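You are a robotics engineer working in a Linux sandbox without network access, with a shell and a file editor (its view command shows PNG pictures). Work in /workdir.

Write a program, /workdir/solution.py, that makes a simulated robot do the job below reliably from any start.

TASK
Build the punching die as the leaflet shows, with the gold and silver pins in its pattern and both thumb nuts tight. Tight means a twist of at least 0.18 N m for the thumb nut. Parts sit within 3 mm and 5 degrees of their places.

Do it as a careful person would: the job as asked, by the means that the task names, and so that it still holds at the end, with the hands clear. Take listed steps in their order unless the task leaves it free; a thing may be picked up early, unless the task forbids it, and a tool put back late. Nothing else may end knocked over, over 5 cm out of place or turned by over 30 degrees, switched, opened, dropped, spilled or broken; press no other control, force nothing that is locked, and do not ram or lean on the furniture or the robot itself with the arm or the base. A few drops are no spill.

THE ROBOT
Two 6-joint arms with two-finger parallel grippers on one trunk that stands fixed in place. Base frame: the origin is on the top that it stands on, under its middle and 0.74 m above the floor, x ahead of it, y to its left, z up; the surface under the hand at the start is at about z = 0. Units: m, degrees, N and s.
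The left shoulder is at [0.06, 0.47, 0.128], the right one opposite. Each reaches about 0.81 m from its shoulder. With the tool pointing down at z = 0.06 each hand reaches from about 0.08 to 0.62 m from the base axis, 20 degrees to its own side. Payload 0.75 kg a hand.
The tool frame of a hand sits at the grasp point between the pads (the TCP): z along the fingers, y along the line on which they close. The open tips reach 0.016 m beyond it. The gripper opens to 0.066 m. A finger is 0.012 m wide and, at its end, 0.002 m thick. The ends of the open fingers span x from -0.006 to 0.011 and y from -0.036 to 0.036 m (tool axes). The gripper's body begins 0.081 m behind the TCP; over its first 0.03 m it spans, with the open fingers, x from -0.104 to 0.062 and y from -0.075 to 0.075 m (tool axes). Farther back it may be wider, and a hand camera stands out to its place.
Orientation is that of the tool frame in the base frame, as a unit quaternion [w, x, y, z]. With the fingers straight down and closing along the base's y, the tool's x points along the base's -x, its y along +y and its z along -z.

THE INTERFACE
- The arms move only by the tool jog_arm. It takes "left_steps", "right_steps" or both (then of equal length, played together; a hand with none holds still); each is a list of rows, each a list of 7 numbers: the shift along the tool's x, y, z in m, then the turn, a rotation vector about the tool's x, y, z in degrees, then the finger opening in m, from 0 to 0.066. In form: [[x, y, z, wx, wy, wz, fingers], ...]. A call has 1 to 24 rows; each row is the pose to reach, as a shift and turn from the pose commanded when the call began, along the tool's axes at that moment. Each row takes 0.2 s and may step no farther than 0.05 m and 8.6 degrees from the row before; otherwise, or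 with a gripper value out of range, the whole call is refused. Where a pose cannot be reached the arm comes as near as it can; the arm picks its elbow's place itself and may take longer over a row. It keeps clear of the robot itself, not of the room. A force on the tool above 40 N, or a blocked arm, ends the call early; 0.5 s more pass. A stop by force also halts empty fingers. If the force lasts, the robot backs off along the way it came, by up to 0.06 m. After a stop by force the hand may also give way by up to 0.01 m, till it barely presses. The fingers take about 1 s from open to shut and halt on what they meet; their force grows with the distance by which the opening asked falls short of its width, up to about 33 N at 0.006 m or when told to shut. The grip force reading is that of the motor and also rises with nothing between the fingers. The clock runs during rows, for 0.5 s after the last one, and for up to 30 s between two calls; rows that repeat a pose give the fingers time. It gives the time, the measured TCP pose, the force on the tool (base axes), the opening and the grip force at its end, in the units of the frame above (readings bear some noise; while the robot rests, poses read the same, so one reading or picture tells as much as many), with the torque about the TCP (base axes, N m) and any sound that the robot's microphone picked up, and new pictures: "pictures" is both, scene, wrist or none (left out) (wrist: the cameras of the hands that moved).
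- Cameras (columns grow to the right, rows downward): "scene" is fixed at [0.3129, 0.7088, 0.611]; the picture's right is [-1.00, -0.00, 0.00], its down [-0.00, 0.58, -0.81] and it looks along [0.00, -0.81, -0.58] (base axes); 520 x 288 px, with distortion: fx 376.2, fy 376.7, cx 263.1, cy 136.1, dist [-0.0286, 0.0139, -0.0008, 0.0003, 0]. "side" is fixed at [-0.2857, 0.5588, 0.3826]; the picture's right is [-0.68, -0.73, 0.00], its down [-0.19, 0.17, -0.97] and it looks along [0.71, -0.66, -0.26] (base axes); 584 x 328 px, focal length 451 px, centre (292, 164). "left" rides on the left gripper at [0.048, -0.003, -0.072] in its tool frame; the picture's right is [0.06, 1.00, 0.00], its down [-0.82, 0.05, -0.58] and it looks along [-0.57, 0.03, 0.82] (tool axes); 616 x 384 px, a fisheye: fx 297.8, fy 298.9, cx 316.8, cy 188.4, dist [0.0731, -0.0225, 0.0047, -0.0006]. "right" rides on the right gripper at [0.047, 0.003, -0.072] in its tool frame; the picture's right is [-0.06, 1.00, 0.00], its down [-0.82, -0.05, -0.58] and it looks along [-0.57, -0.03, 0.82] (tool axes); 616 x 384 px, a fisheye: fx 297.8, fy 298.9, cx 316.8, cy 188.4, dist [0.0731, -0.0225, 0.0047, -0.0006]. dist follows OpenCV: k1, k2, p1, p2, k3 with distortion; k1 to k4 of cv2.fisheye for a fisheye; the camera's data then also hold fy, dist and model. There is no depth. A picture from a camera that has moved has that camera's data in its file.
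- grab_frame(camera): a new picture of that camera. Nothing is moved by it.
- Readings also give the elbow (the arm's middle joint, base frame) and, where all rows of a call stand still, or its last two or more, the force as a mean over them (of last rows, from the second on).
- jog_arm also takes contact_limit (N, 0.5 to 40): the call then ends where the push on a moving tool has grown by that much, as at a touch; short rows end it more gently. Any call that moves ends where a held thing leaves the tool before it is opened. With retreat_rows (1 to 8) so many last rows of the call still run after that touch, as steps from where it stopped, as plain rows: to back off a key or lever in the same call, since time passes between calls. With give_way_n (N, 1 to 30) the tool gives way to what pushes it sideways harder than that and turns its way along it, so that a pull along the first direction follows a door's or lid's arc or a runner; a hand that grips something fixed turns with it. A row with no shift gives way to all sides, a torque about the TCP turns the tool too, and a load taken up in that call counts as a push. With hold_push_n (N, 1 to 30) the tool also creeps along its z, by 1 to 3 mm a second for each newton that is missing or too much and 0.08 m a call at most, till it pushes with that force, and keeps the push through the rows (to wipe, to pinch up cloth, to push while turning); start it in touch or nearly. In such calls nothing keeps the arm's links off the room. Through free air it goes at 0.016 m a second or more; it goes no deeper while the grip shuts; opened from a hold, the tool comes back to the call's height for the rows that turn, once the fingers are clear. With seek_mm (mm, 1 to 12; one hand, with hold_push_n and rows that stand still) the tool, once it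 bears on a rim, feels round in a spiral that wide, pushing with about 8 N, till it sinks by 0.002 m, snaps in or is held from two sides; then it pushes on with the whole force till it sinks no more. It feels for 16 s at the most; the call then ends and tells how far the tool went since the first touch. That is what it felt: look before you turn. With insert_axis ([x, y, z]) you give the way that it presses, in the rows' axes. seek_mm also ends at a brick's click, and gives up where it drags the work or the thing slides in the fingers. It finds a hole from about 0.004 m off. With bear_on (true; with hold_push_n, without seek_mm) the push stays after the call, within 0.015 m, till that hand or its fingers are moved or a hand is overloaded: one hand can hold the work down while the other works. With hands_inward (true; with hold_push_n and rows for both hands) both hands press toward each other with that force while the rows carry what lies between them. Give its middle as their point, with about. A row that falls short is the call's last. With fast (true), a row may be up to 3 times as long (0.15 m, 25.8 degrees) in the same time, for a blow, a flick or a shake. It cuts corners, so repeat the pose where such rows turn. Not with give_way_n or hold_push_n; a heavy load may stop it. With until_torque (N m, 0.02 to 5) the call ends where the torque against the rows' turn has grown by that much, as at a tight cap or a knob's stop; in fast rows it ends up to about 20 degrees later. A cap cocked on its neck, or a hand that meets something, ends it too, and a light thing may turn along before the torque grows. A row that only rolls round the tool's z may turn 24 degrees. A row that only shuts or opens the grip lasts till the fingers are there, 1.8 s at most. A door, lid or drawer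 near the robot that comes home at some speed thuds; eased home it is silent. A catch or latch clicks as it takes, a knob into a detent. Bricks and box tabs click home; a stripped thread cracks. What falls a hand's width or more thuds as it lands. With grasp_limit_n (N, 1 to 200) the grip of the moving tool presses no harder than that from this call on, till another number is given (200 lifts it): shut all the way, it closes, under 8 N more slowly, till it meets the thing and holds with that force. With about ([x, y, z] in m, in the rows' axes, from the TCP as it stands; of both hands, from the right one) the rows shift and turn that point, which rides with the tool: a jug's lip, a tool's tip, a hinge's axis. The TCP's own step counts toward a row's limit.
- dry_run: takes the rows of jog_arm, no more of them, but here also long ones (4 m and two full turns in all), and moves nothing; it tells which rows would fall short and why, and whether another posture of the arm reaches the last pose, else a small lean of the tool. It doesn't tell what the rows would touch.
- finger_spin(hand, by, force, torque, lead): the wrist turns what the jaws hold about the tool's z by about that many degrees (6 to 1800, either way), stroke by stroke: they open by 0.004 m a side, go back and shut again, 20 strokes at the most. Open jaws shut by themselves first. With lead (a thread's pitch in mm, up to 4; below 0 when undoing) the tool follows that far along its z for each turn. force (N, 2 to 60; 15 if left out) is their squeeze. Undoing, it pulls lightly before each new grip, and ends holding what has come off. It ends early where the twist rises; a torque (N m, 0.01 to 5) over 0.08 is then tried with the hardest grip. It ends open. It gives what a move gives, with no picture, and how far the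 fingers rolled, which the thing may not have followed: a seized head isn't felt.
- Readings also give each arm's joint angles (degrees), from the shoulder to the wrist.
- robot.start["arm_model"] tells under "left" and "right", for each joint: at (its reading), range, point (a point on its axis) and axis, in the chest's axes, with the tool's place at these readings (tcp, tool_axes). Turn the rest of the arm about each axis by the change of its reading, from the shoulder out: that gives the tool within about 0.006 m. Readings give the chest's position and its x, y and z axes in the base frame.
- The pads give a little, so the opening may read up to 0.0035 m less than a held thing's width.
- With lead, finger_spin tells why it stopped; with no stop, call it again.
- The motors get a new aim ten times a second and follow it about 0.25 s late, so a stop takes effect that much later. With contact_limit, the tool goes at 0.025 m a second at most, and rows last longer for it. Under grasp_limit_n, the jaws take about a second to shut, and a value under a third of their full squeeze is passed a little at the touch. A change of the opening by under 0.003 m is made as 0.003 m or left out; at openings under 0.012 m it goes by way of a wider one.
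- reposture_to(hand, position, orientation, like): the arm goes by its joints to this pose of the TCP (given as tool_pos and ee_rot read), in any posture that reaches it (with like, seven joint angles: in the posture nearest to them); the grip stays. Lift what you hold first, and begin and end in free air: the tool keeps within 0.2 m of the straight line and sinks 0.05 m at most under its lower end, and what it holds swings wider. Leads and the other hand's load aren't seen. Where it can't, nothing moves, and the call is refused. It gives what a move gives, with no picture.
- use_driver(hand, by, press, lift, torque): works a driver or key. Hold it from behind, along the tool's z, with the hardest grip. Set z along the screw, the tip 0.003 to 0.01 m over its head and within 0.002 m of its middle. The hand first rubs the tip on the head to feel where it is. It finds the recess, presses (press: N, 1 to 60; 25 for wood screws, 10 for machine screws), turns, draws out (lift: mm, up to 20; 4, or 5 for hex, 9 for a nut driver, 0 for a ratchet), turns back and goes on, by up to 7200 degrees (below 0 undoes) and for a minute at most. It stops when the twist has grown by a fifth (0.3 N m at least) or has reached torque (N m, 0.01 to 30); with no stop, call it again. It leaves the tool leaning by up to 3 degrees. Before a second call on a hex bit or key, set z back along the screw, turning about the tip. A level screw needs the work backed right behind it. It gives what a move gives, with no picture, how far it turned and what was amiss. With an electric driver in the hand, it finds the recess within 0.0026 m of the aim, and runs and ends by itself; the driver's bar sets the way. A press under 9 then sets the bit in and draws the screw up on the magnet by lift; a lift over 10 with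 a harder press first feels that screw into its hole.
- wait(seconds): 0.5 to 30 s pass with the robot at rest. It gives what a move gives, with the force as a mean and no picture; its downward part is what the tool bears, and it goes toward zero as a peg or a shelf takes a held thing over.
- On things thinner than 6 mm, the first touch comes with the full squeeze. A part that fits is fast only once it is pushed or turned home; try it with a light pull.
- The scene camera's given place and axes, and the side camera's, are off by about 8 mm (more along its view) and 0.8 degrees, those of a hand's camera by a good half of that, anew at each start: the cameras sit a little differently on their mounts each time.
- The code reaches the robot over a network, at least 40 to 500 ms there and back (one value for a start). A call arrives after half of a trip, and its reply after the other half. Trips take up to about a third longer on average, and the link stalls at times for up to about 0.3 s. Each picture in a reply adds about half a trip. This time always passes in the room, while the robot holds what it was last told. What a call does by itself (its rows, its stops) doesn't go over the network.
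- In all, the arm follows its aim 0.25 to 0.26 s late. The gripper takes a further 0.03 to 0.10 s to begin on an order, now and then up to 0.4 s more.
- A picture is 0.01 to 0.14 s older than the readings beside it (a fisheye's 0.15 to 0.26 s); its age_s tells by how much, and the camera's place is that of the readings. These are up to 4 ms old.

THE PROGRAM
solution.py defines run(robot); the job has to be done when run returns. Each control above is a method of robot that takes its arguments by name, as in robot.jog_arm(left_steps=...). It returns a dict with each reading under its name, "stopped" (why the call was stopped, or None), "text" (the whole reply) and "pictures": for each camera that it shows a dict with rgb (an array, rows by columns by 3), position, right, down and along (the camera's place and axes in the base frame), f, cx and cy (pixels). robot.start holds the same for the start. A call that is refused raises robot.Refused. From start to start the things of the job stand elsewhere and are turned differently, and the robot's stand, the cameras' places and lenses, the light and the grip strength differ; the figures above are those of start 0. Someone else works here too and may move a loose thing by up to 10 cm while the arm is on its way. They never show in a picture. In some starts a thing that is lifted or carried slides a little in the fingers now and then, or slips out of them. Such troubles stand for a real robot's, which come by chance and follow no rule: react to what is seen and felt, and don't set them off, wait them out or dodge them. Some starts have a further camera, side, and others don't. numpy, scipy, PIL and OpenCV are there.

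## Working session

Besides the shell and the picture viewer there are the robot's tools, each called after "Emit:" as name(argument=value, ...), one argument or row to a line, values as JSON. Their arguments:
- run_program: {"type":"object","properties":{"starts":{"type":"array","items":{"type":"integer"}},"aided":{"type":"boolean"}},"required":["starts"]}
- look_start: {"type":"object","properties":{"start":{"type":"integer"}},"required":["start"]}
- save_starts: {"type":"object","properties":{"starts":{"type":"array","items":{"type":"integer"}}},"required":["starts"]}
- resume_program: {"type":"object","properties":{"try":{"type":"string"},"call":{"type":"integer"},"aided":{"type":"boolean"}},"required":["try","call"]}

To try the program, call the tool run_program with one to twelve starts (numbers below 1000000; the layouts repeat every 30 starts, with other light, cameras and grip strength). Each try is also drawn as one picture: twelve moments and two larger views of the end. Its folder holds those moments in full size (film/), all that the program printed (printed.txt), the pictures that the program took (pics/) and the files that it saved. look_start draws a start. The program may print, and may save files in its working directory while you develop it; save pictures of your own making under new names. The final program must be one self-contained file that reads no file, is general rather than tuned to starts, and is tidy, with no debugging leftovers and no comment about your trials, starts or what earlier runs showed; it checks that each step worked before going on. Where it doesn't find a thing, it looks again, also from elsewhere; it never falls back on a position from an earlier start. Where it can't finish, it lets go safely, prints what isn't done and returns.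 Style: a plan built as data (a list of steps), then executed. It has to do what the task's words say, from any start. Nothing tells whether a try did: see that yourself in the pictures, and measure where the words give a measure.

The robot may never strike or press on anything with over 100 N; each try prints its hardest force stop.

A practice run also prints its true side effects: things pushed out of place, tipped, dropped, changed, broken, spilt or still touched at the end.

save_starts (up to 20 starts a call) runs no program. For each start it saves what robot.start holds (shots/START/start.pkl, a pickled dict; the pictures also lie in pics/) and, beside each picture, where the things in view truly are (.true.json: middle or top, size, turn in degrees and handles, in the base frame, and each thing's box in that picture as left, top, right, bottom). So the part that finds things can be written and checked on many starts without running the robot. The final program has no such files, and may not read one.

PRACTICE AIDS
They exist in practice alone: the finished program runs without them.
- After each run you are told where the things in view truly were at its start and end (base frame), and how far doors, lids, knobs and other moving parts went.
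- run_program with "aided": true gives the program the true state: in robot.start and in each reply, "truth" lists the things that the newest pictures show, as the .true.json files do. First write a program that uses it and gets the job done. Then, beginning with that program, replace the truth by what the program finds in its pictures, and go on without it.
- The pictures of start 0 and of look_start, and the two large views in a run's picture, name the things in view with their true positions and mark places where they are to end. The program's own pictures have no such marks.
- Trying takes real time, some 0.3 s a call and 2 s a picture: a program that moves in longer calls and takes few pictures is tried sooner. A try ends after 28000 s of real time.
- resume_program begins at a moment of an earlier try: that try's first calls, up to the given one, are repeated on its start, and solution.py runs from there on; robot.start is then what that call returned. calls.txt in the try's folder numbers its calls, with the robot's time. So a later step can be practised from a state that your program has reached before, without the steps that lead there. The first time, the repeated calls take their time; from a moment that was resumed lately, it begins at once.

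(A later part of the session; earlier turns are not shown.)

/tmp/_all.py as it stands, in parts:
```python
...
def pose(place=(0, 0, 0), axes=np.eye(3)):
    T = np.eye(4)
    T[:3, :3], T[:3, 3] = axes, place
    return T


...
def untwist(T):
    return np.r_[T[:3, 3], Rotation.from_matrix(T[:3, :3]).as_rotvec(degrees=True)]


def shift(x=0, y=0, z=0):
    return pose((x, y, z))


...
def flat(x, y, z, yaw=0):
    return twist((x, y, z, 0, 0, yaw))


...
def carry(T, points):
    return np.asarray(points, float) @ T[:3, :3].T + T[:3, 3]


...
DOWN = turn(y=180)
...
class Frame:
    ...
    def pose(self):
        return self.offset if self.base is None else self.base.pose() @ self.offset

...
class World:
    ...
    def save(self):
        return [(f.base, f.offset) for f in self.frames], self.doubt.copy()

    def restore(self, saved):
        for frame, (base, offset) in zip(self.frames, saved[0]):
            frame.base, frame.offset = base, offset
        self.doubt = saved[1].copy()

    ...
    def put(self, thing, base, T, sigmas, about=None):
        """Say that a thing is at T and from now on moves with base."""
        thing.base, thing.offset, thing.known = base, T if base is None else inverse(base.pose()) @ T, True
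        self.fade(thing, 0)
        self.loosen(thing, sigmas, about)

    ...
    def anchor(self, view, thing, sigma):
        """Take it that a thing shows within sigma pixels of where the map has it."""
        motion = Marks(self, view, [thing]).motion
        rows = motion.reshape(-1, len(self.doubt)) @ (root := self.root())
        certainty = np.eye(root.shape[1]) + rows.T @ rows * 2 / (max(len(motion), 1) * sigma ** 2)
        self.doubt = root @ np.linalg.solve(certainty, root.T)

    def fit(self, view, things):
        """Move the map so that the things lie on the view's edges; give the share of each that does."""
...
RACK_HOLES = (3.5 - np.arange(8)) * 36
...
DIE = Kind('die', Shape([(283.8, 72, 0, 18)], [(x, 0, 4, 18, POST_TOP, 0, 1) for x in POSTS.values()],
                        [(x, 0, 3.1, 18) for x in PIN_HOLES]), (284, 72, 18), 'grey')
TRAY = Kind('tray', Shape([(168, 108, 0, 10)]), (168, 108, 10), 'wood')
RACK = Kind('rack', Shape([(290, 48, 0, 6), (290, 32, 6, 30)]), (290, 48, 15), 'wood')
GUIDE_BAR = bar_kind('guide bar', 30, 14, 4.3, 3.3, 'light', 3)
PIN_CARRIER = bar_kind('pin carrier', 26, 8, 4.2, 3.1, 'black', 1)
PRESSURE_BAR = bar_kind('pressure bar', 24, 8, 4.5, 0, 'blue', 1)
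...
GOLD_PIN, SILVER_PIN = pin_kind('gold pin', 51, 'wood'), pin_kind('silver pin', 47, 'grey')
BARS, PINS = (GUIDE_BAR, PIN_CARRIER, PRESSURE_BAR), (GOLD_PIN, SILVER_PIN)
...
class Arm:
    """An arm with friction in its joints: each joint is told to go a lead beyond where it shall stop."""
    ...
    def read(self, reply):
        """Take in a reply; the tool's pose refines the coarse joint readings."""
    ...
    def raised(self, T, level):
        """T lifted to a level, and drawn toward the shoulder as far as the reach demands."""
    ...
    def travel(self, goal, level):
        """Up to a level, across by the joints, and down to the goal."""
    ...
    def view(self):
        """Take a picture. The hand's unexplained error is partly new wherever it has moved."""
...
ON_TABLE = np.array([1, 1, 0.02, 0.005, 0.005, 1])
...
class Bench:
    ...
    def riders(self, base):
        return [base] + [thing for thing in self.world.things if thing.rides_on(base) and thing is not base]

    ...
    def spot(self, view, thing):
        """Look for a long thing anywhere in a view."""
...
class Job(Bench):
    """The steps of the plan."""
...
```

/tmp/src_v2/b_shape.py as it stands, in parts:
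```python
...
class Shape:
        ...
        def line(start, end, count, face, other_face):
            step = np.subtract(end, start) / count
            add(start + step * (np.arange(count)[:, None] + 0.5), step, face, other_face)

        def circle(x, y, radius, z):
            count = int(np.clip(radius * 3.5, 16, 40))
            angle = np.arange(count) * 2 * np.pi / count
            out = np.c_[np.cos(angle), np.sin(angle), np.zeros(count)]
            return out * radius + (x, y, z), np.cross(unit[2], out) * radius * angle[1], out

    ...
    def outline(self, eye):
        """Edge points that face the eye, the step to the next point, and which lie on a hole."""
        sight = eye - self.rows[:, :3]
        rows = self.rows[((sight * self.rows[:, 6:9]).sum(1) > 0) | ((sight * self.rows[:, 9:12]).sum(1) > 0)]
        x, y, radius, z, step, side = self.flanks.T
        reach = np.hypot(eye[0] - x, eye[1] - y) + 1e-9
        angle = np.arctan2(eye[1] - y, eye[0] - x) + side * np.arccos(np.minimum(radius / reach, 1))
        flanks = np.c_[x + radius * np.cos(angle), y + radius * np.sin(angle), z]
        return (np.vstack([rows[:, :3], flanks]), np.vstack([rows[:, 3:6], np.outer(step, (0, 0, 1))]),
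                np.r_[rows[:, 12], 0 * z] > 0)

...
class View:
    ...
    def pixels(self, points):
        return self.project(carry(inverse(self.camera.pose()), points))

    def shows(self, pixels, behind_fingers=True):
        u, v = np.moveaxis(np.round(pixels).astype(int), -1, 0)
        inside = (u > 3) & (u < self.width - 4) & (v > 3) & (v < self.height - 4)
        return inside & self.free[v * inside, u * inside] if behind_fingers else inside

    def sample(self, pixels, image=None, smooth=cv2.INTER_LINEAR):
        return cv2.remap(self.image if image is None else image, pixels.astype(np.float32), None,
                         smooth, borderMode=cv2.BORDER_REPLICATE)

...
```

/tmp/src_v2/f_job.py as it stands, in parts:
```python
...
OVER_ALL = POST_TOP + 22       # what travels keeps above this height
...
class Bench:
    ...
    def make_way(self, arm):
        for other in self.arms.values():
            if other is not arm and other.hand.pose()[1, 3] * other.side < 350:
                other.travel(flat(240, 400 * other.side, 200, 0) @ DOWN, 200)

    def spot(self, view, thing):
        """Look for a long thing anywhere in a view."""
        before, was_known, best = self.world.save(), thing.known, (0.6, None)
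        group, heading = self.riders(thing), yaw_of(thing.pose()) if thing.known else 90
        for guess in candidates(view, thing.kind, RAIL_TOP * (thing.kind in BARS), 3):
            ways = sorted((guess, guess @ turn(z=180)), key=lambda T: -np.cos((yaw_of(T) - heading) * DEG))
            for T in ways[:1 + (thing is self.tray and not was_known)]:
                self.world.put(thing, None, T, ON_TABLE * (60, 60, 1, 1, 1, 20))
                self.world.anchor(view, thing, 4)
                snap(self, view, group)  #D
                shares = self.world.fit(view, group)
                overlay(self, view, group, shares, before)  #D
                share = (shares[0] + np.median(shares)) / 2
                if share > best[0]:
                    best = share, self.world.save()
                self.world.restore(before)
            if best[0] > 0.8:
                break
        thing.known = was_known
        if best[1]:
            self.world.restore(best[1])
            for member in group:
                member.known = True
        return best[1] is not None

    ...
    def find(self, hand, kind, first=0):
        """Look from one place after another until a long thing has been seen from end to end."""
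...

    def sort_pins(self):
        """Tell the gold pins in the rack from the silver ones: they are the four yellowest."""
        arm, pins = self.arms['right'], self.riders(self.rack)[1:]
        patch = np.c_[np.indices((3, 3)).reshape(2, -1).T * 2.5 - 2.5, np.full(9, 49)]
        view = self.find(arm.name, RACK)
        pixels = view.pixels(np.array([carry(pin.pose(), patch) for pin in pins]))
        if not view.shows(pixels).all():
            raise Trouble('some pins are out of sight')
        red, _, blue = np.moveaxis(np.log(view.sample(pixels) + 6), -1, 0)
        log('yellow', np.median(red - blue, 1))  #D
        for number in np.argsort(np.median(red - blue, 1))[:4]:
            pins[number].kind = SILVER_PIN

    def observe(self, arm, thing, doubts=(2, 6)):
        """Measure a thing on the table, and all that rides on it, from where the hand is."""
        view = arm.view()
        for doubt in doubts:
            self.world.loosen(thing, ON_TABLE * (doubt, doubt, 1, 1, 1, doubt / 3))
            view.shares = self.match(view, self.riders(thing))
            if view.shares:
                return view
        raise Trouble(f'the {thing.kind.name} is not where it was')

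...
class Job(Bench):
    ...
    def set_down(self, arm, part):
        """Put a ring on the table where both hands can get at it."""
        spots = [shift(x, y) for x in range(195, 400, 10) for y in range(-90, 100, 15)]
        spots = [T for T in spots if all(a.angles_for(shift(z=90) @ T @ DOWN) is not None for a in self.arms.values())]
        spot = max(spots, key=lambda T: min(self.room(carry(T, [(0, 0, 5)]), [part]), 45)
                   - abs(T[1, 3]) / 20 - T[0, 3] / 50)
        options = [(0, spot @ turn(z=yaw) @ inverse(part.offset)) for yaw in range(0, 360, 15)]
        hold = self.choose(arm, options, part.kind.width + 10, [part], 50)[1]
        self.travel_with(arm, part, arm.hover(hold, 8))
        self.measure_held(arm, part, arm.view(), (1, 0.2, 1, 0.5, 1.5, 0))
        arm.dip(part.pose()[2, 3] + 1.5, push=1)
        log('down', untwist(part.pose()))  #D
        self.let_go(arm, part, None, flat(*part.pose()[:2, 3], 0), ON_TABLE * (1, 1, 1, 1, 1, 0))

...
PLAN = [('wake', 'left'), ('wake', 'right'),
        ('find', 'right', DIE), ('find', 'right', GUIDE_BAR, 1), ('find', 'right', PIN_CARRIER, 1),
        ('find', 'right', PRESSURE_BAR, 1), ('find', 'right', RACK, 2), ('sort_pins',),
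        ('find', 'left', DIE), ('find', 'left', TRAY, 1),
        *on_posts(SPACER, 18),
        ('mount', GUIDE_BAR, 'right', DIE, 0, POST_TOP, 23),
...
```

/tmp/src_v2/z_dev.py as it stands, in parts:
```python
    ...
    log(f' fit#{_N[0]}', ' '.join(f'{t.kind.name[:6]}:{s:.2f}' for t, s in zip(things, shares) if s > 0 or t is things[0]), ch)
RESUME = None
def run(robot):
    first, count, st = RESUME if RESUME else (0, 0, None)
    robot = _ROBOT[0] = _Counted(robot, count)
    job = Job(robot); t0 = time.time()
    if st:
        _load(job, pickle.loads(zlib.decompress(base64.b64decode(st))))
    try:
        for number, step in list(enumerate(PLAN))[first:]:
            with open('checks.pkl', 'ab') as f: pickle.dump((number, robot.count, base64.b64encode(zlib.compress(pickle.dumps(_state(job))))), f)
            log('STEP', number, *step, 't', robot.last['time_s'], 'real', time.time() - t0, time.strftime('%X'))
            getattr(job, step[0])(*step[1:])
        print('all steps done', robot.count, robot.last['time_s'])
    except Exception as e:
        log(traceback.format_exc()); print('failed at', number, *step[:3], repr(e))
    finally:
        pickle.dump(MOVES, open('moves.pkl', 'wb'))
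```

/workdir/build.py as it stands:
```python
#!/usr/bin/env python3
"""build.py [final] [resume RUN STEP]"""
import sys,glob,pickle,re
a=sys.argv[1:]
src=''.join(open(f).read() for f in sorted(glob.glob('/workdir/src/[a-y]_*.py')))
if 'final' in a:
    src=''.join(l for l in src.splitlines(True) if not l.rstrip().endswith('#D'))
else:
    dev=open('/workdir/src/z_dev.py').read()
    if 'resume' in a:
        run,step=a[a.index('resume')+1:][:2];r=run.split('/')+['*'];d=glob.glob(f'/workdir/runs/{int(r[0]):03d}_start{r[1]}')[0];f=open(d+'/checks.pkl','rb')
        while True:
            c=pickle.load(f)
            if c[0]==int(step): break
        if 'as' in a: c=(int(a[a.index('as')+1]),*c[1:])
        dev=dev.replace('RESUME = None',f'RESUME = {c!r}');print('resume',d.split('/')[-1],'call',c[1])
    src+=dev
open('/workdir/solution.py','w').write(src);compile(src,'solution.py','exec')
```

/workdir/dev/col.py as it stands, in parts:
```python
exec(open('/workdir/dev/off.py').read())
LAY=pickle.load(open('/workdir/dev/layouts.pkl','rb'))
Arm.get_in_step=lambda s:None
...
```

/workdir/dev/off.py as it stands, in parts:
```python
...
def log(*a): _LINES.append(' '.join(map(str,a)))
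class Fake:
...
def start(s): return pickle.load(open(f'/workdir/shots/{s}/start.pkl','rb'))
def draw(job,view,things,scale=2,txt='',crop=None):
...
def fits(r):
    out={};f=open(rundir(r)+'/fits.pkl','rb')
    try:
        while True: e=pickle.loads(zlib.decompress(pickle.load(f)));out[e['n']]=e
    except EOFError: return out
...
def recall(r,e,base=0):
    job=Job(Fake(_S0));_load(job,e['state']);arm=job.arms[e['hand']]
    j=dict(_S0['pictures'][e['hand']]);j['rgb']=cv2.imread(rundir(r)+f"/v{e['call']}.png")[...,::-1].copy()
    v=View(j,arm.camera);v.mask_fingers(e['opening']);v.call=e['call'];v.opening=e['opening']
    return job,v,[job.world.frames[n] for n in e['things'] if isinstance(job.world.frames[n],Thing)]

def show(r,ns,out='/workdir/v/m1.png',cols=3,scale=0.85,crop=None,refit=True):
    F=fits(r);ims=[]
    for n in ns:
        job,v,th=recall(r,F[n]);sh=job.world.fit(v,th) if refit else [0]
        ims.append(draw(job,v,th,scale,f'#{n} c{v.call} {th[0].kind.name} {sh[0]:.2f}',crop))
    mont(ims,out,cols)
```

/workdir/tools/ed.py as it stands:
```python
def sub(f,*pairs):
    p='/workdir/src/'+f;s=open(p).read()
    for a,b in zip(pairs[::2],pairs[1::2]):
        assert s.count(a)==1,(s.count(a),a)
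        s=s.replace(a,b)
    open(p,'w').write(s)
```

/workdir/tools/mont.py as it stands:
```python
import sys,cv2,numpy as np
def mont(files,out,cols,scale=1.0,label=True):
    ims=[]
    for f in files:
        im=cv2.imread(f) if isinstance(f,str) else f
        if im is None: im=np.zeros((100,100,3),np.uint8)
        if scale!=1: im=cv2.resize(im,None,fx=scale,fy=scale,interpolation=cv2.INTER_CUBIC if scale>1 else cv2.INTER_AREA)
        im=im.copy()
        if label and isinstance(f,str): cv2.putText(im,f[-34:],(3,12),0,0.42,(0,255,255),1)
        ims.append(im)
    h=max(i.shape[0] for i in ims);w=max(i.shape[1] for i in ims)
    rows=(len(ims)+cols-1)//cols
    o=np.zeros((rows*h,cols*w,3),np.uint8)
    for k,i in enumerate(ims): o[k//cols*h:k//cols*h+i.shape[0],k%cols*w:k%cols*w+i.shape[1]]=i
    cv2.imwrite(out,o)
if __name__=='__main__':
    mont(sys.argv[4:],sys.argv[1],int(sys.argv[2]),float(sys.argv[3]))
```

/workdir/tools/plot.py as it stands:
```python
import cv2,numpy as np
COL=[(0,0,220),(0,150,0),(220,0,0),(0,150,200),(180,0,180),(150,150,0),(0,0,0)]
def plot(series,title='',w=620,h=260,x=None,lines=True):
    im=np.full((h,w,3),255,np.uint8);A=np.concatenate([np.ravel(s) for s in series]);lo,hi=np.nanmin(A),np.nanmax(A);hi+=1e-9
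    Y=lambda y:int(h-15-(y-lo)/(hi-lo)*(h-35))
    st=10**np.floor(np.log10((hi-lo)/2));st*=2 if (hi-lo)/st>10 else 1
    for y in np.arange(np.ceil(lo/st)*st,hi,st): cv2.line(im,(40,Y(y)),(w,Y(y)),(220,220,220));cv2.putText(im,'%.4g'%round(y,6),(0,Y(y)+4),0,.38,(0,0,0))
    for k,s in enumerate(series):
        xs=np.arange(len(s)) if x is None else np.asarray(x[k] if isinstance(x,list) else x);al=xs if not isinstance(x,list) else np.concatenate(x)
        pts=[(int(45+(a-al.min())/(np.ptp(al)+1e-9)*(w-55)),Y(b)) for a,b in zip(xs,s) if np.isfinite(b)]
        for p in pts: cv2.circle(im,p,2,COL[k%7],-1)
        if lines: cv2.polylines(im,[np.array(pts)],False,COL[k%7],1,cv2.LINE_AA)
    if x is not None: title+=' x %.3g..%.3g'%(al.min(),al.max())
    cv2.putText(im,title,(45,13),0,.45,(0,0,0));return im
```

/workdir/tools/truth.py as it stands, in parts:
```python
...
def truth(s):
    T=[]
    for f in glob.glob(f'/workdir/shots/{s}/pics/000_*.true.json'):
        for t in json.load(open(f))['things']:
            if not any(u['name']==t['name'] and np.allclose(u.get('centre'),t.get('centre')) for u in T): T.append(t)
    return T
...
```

```bash
cd /workdir && cat tools/truth.py; head -c 1500 shots/5/pics/000_right.true.json; python3 - <<'E'
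import pickle
f=open('/workdir/runs/018_start5/truth.pkl','rb')
while True:
    try: c,t=pickle.load(f)
    except EOFError: break
    if c in(18,):
        print(c,str(t)[:1500])
E
```

```text
import json,glob,pickle,numpy as np
def truth(s):
    T=[]
    for f in glob.glob(f'/workdir/shots/{s}/pics/000_*.true.json'):
        for t in json.load(open(f))['things']:
            if not any(u['name']==t['name'] and np.allclose(u.get('centre'),t.get('centre')) for u in T): T.append(t)
    return T
if __name__=='__main__':
    names=set();keys=set()
    for s in range(30):
        T=truth(s)
        d=pickle.load(open(f'shots/{s}/start.pkl','rb'))
        for t in T: names.add(t['name']);keys|=set(t)
        pins=sorted([t for t in T if 'pin' in t['name'] and 'punch' in t['name']],key=lambda t:-t['centre'][1])
        g=lambda n:[(t['centre'],t['yaw']) for t in T if t['name']==n]
        print(s,''.join(t['name'][0].upper() for t in pins),pins[0]['centre'][:2],pins[-1]['centre'][:2],pins[0]['yaw'],'G',g('guide bar'),'C',g('pin carrier'),'P',g('pressure bar'))
        print('     sp',g('brass spacer'),'nut',g('thumb nut'), list(d['pictures']), d['pictures']['left']['rgb'].shape,d['pictures']['left']['f'],d['pictures']['left'].get('model'))
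    print(names,keys)
{"time_s": 0.0, "things": [{"name": "guide bar", "centre": [0.296, -0.259, 0.019], "size": [0.274, 0.03, 0.014], "yaw": -22.0, "tilt": 0, "foot_top_z": [0.012, 0.026], "box": [97, -129, 209, 161]}, {"name": "pin carrier", "centre": [0.256, -0.36, 0.016], "size": [0.274, 0.026, 0.008], "yaw": -22.0, "tilt": 0, "foot_top_z": [0.012, 0.02], "box": [-13, -148, 162, 150]}, {"name": "pressure bar", "centre": [0.275, -0.31, 0.016], "size": [0.274, 0.024, 0.008], "yaw": -22.0, "tilt": 0, "foot_top_z": [0.012, 0.02], "box": [39, -137, 181, 153]}, {"name": "long punch pin", "centre": [0.421, 0.059, 0.032], "size": [0.013, 0.013, 0.051], "yaw": -73.0, "tilt": 0, "foot_top_z": [0.006, 0.057]}, {"name": "short punch pin", "centre": [0.411, 0.093, 0.03], "size": [0.013, 0.013, 0.047], "yaw": -73.0, "tilt": 0, "foot_top_z": [0.006, 0.053], "box": [505, 122, 524, 140]}, {"name": "long punch pin", "centre": [0.432, 0.024, 0.032], "size": [0.013, 0.013, 0.051], "yaw": -73.0, "tilt": 0, "foot_top_z": [0.006, 0.057]}, {"name": "short punch pin", "centre": [0.442, -0.01, 0.03], "size": [0.013, 0.013, 0.047], "yaw": -73.0, "tilt": 0, "foot_top_z": [0.006, 0.053], "box": [413, 151, 425, 172]}, {"name": "short punch pin", "centre": [0.473, -0.113, 0.03], "size": [0.013, 0.013, 0.047], "yaw": -73.0, "tilt": 0, "foot_top_z": [0.006, 0.053], "box": [314, 183, 327, 203]}, {"name": "long punch pin", "centre": [0.452, -0.045, 0.032], "size": [0.013, 0.013, 0.051], "yaw": -73.0, "tilt": 0, "foot_top_z": [018 [{'name': 'guide bar', 'centre': [0.296, -0.259, 0.019], 'size': [0.274, 0.03, 0.014], 'yaw': -22.0, 'tilt': 0, 'foot_top_z': [0.012, 0.026]}, {'name': 'pin carrier', 'centre': [0.256, -0.36, 0.016], 'size': [0.274, 0.026, 0.008], 'yaw': -22.0, 'tilt': 0, 'foot_top_z': [0.012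, 0.02]}, {'name': 'pressure bar', 'centre': [0.275, -0.31, 0.016], 'size': [0.274, 0.024, 0.008], 'yaw': -22.0, 'tilt': 0, 'foot_top_z': [0.012, 0.02]}, {'name': 'long punch pin', 'centre': [0.421, 0.059, 0.032], 'size': [0.013, 0.013, 0.051], 'yaw': -73.0, 'tilt': 0, 'foot_top_z': [0.006, 0.057]}, {'name': 'short punch pin', 'centre': [0.411, 0.093, 0.03], 'size': [0.013, 0.013, 0.047], 'yaw': -73.0, 'tilt': 0, 'foot_top_z': [0.006, 0.053]}, {'name': 'long punch pin', 'centre': [0.432, 0.024, 0.032], 'size': [0.013, 0.013, 0.051], 'yaw': -73.0, 'tilt': 0, 'foot_top_z': [0.006, 0.057]}, {'name': 'short punch pin', 'centre': [0.442, -0.01, 0.03], 'size': [0.013, 0.013, 0.047], 'yaw': -73.0, 'tilt': 0, 'foot_top_z': [0.006, 0.053]}, {'name': 'short punch pin', 'centre': [0.473, -0.113, 0.03], 'size': [0.013, 0.013, 0.047], 'yaw': -73.0, 'tilt': 0, 'foot_top_z': [0.006, 0.053]}, {'name': 'long punch pin', 'centre': [0.452, -0.045, 0.032], 'size': [0.013, 0.013, 0.051], 'yaw': -73.0, 'tilt': 0, 'foot_top_z': [0.006, 0.057]}, {'name': 'short punch pin', 'centre': [0.484, -0.148, 0.03], 'size': [0.013, 0.013, 0.047], 'yaw': -73.0, 'tilt': 0, 'foot_top_z': [0.006, 0.053]}, {'name': 'long punch pin', 'centre': [
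```

```bash
cd /workdir && cat > dev/t2.py <<'E'
exec(open('/workdir/dev/off.py').read())
F=fits('18/5');LAY=pickle.load(open('/workdir/dev/layouts.pkl','rb'))
job,v,th=recall('18/5',F[3]);print(job.world.fit(v,th),untwist(job.die.pose()),job.arms['right'].joints.offset,np.sqrt(np.diag(job.world.doubt)[job.arms['right'].joints.index]))
a=draw(job,v,th,4,'',(280,15,550,115))
job,v,th=recall('18/5',F[3]);
for k in (*BARS,RACK,TRAY): job.world.put(job.one[k],None,LAY[5][k.name],ON_TABLE*(1,1,1,1,1,.5))
th=[job.one[k] for k in (*BARS,RACK,TRAY)];print(job.world.fit(v,th),job.arms['right'].joints.offset)
print(job.spot(v,job.die),_LINES,untwist(job.die.pose()),job.arms['right'].joints.offset)
b=draw(job,v,[job.die],4,'',(280,15,550,115))
cv2.imwrite('v/m1.png',np.vstack([a,b]))
E
python3 dev/t2.py
```

```text
[0.86] [259.3  -29.88  -0.    -0.    -0.    91.69] [-0.02 -0.5  -0.36  3.79  1.8   0.08] [0.5  0.39 0.48 0.43 0.54 1.98]
[0.64 0.97 0.93 0.95 0.7 ] [ 0.19 -0.06 -0.4   0.39 -1.12  1.04]
True [' fit#1 die:0.74 prior 1.2 n 651', ' fit#2 die:0.42 prior 2.2 n 214'] [297.7  -24.45   0.    -0.     0.    90.02] [ 0.33 -0.1  -0.22  0.26 -1.26  1.14]
```

View /workdir/v/m1.png

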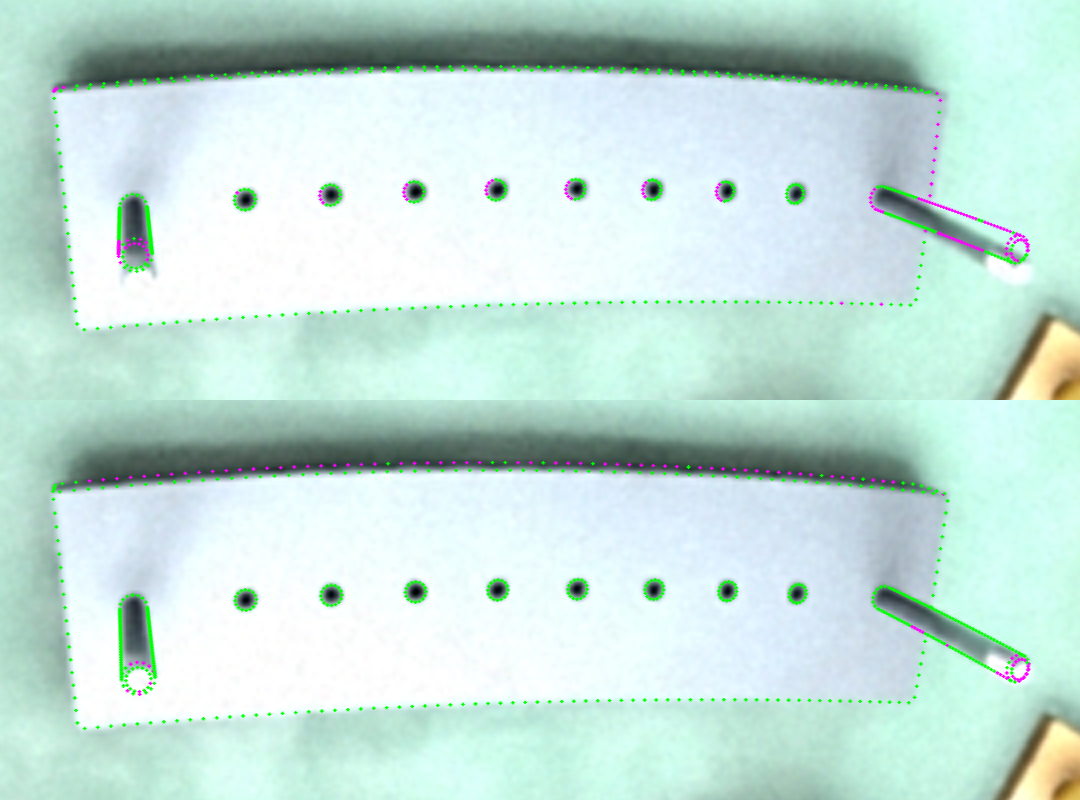

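```bash
cd /workdir && python3 - <<'E'
import sys;sys.path.insert(0,'tools')
from ed import sub
sub('b_shape.py','''        rows = self.rows[((sight * self.rows[:, 6:9]).sum(1) > 0) | ((sight * self.rows[:, 9:12]).sum(1) > 0)]
''','''        facing = np.maximum((sight * self.rows[:, 6:9]).sum(1), (sight * self.rows[:, 9:12]).sum(1))
        rows = self.rows[facing > 0.18 * np.linalg.norm(sight, axis=1)]
''')
E
cat > dev/t2.py <<'E'
exec(open('/workdir/dev/off.py').read())
LAY=pickle.load(open('/workdir/dev/layouts.pkl','rb'))
Arm.get_in_step=lambda s:None
G=np.array([0,1,1,0,1,1,0,0]);R=[];ims=[]
for s in range(int(sys.argv[1]),70,2):
    job=Job(Fake(start(s)));L=dict(LAY[s%30]);L['die']=flat(298,-24,0,90)
    for h,kinds in(('right',(DIE,*BARS,RACK)),('left',(TRAY,RACK,DIE))):
        v=job.arms[h].view()
        for k in kinds: job.world.put(job.one[k],None,L[k.name],ON_TABLE*(3,3,1,1,1,1))
        th=[job.one[k] for k in kinds];sh=job.world.fit(v,th);sh=job.world.fit(v,th)
        if sh[kinds.index(RACK)]<.55: continue
        grp=job.riders(job.rack);sv=job.world.save();S=[]
        for k in PINS:
            for p in grp[1:]: p.kind=k
            S.append(job.world.fit(v,grp)[1:]);job.world.restore(sv)
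        patch = np.c_[np.indices((5, 5)).reshape(2, -1).T * 1.75 - 3.5, np.full(25, 49)]
        px=v.pixels(np.array([carry(p.pose(),patch) for p in grp[1:]]));ok=v.shows(px).all(1)
        r,g,b=np.moveaxis(np.log(v.sample(px)+6),-1,0);f=np.log(np.median(v.image[~v.free],0)+6)
        for i in np.flatnonzero(ok): R.append((s,h=='left',G[i],S[0][i]-S[1][i],np.median(r[i]-b[i]),np.percentile(r[i]-b[i],75),np.percentile(r[i]-b[i],25),f[0]-f[2],np.median(g[i])))
np.save(f'/tmp/pins{sys.argv[1]}.npy',np.array(R))
E
(OMP_NUM_THREADS=1 python3 dev/t2.py 0 &  OMP_NUM_THREADS=1 python3 dev/t2.py 1; wait); python3 - <<'E'
import numpy as np,cv2
np.set_printoptions(precision=2,suppress=True)
R=np.vstack([np.load(f'/tmp/pins{i}.npy') for i in(0,1)])
im=np.zeros((500,900,3),np.uint8);cv2.line(im,(200,0),(200,500),(70,70,70));cv2.line(im,(0,250),(900,250),(70,70,70))
for r in R: cv2.circle(im,(int(200+(r[4]-r[7])*400),int(250-r[3]*300)),2,(0,200,255) if r[2] else (255,255,255),-1)
cv2.imwrite('/workdir/v/m1.png',im)
for g in(0,1):
    X=R[R[:,2]==g];print(g,len(X));
    for c in (X[:,3],X[:,4],X[:,4]-X[:,7],X[:,5]-X[:,7],X[:,6]-X[:,7]): print('  ',np.percentile(c,[0,1,5,50,95,99,100]))
E
```

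```text
0 368
   [-0.64 -0.61 -0.56 -0.39 -0.04  0.1   0.25]
   [-0.29 -0.19 -0.12 -0.    0.07  0.27  0.55]
   [-0.15 -0.13 -0.1   0.01  0.13  0.27  0.55]
   [-0.14 -0.12 -0.09  0.02  0.15  0.4   0.55]
   [-0.18 -0.15 -0.11  0.    0.13  0.22  0.5 ]
1 277
   [-0.22 -0.07  0.06  0.46  0.64  0.67  0.71]
   [-0.13 -0.07  0.    0.37  1.3   1.4   1.49]
   [-0.13 -0.09 -0.03  0.36  1.31  1.42  1.45]
   [-0.12 -0.06  0.02  0.42  1.36  1.45  1.46]
   [-0.15 -0.1  -0.05  0.29  1.23  1.36  1.4 ]
```

View /workdir/v/m1.png

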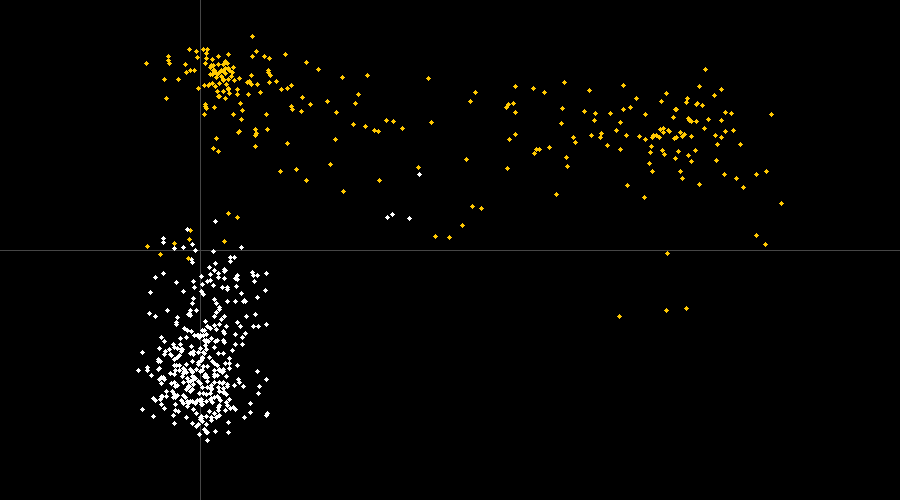

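```bash
cd /workdir && python3 - <<'E'
import sys;sys.path.insert(0,'tools')
from ed import sub
s=open('src/f_job.py').read()
a=s.index("    def sort_pins");b=s.index("    def observe")
s=s[:a]+'''    def learn_arm(self, hand):
        """See the die from several sides: how it seems to move tells the errors of the joint readings."""
        arm = self.arms[hand]
        self.find(hand, DIE)
        for x, y, z, yaw in ((40, 35, 210, 0), (170, 0, 170, -70), (110, 30, 135, 10)):
            arm.travel(self.die.pose() @ flat(x * arm.side, y, z, yaw * arm.side - 90) @ DOWN, OVER_ALL)
            self.observe(arm, self.die, (0.1, 4))
            log('learn', arm.joints.offset, untwist(self.die.pose())[[0, 1, 5]])  #D

    def sort_pins(self):
        """Tell the gold pins in the rack from the silver ones, by their height and their colour."""
        group, golden = self.riders(self.rack), np.zeros(len(RACK_HOLES))
        top = np.c_[np.indices((3, 3)).reshape(2, -1).T * 2.5 - 2.5, np.full(9, 49)]
        for along, ahead in ((-70, -40), (70, -40), (-30, 10), (30, 10), (-120, -60), (120, -60)):
            arm = self.arms['left' if along > 0 else 'right']
            x, y, _ = carry(self.rack.pose(), (along, 0, 0))
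            self.make_way(arm)
            arm.travel(arm.raised(shift(x + ahead, y, 190) @ DOWN, 0), OVER_ALL)
            view = self.observe(arm, self.rack, (2, 8))
            before = self.world.save()
            for kind, sign in ((SILVER_PIN, -1), (GOLD_PIN, 1)):
                for pin in group[1:]:
                    pin.kind = kind
                golden += sign * self.world.fit(view, group)[1:]
                self.world.restore(before)
            pixels = view.pixels(np.array([carry(pin.pose(), top) for pin in group[1:]]))
            red, _, blue = np.moveaxis(np.log(view.sample(pixels) + 6), -1, 0)
            golden += np.clip(np.median(red - blue, 1) - 0.2, -0.1, 0.5) * view.shows(pixels).all(1)
            log('golden', golden)  #D
            if (golden > 0.3).sum() == (golden < -0.3).sum() == 4:
                break
        for number in np.argsort(golden)[:4]:
            group[1 + number].kind = SILVER_PIN

'''+s[b:]
open('src/f_job.py','w').write(s)
sub('f_job.py','''                self.world.anchor(view, thing, 4)
''','''                self.world.anchor(view, thing, 4)
                rough = self.world.doubt.copy()
''','''                if share > best[0]:
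                    best = share, self.world.save()
''','''                if share > best[0]:
                    self.world.doubt = rough
                    self.world.anchor(view, thing, 1.5)
                    best = share, self.world.save()
''','''        """Look for a long thing anywhere in a view."""''','''        """Look for a long thing anywhere in a view. One view says little about tilts, so doubt is kept."""''',
"range(195, 400, 10)","range(210, 400, 10)",
'''        ('find', 'right', DIE), ('find', 'right', GUIDE_BAR, 1), ('find', 'right', PIN_CARRIER, 1),
        ('find', 'right', PRESSURE_BAR, 1), ('find', 'right', RACK, 2), ('sort_pins',),
        ('find', 'left', DIE), ('find', 'left', TRAY, 1),
''','''        ('learn_arm', 'right'), ('find', 'right', GUIDE_BAR, 1), ('find', 'right', PIN_CARRIER, 1),
        ('find', 'right', PRESSURE_BAR, 1), ('find', 'right', RACK, 2),
        ('learn_arm', 'left'), ('find', 'left', TRAY, 1), ('sort_pins',),
''')
sub('z_dev.py',"        print('all steps done'","        for t in job.one.values(): log('MAP', t.kind, untwist(t.pose())[[0, 1, 5]])\n        print('all steps done'",
"list(enumerate(PLAN))[first:]","list(enumerate(PLAN))[first:LAST]","RESUME = None","RESUME = None\nLAST = None")
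s=open('build.py').read()
s=s.replace("    src+=dev","    if 'upto' in a: dev=dev.replace('LAST = None','LAST = '+a[a.index('upto')+1])\n    src+=dev")
open('build.py','w').write(s)
E
python3 dev/dry.py 0 1 5 6 && ./build.py upto 10
```

```text
0 ok 486 164 894 ['pick gold pin 10.2247519', 'pick silver pin 17.11131']
1 ok 490 164 893 ['pick gold pin 5.03482433', 'pick silver pin 5.044350']
5 ok 489 164 906 ['pick gold pin 6.58661769', 'pick silver pin 10.27319']
6 ok 486 165 887 ['pick gold pin 5.26410942', 'pick silver pin 10.27071']
```

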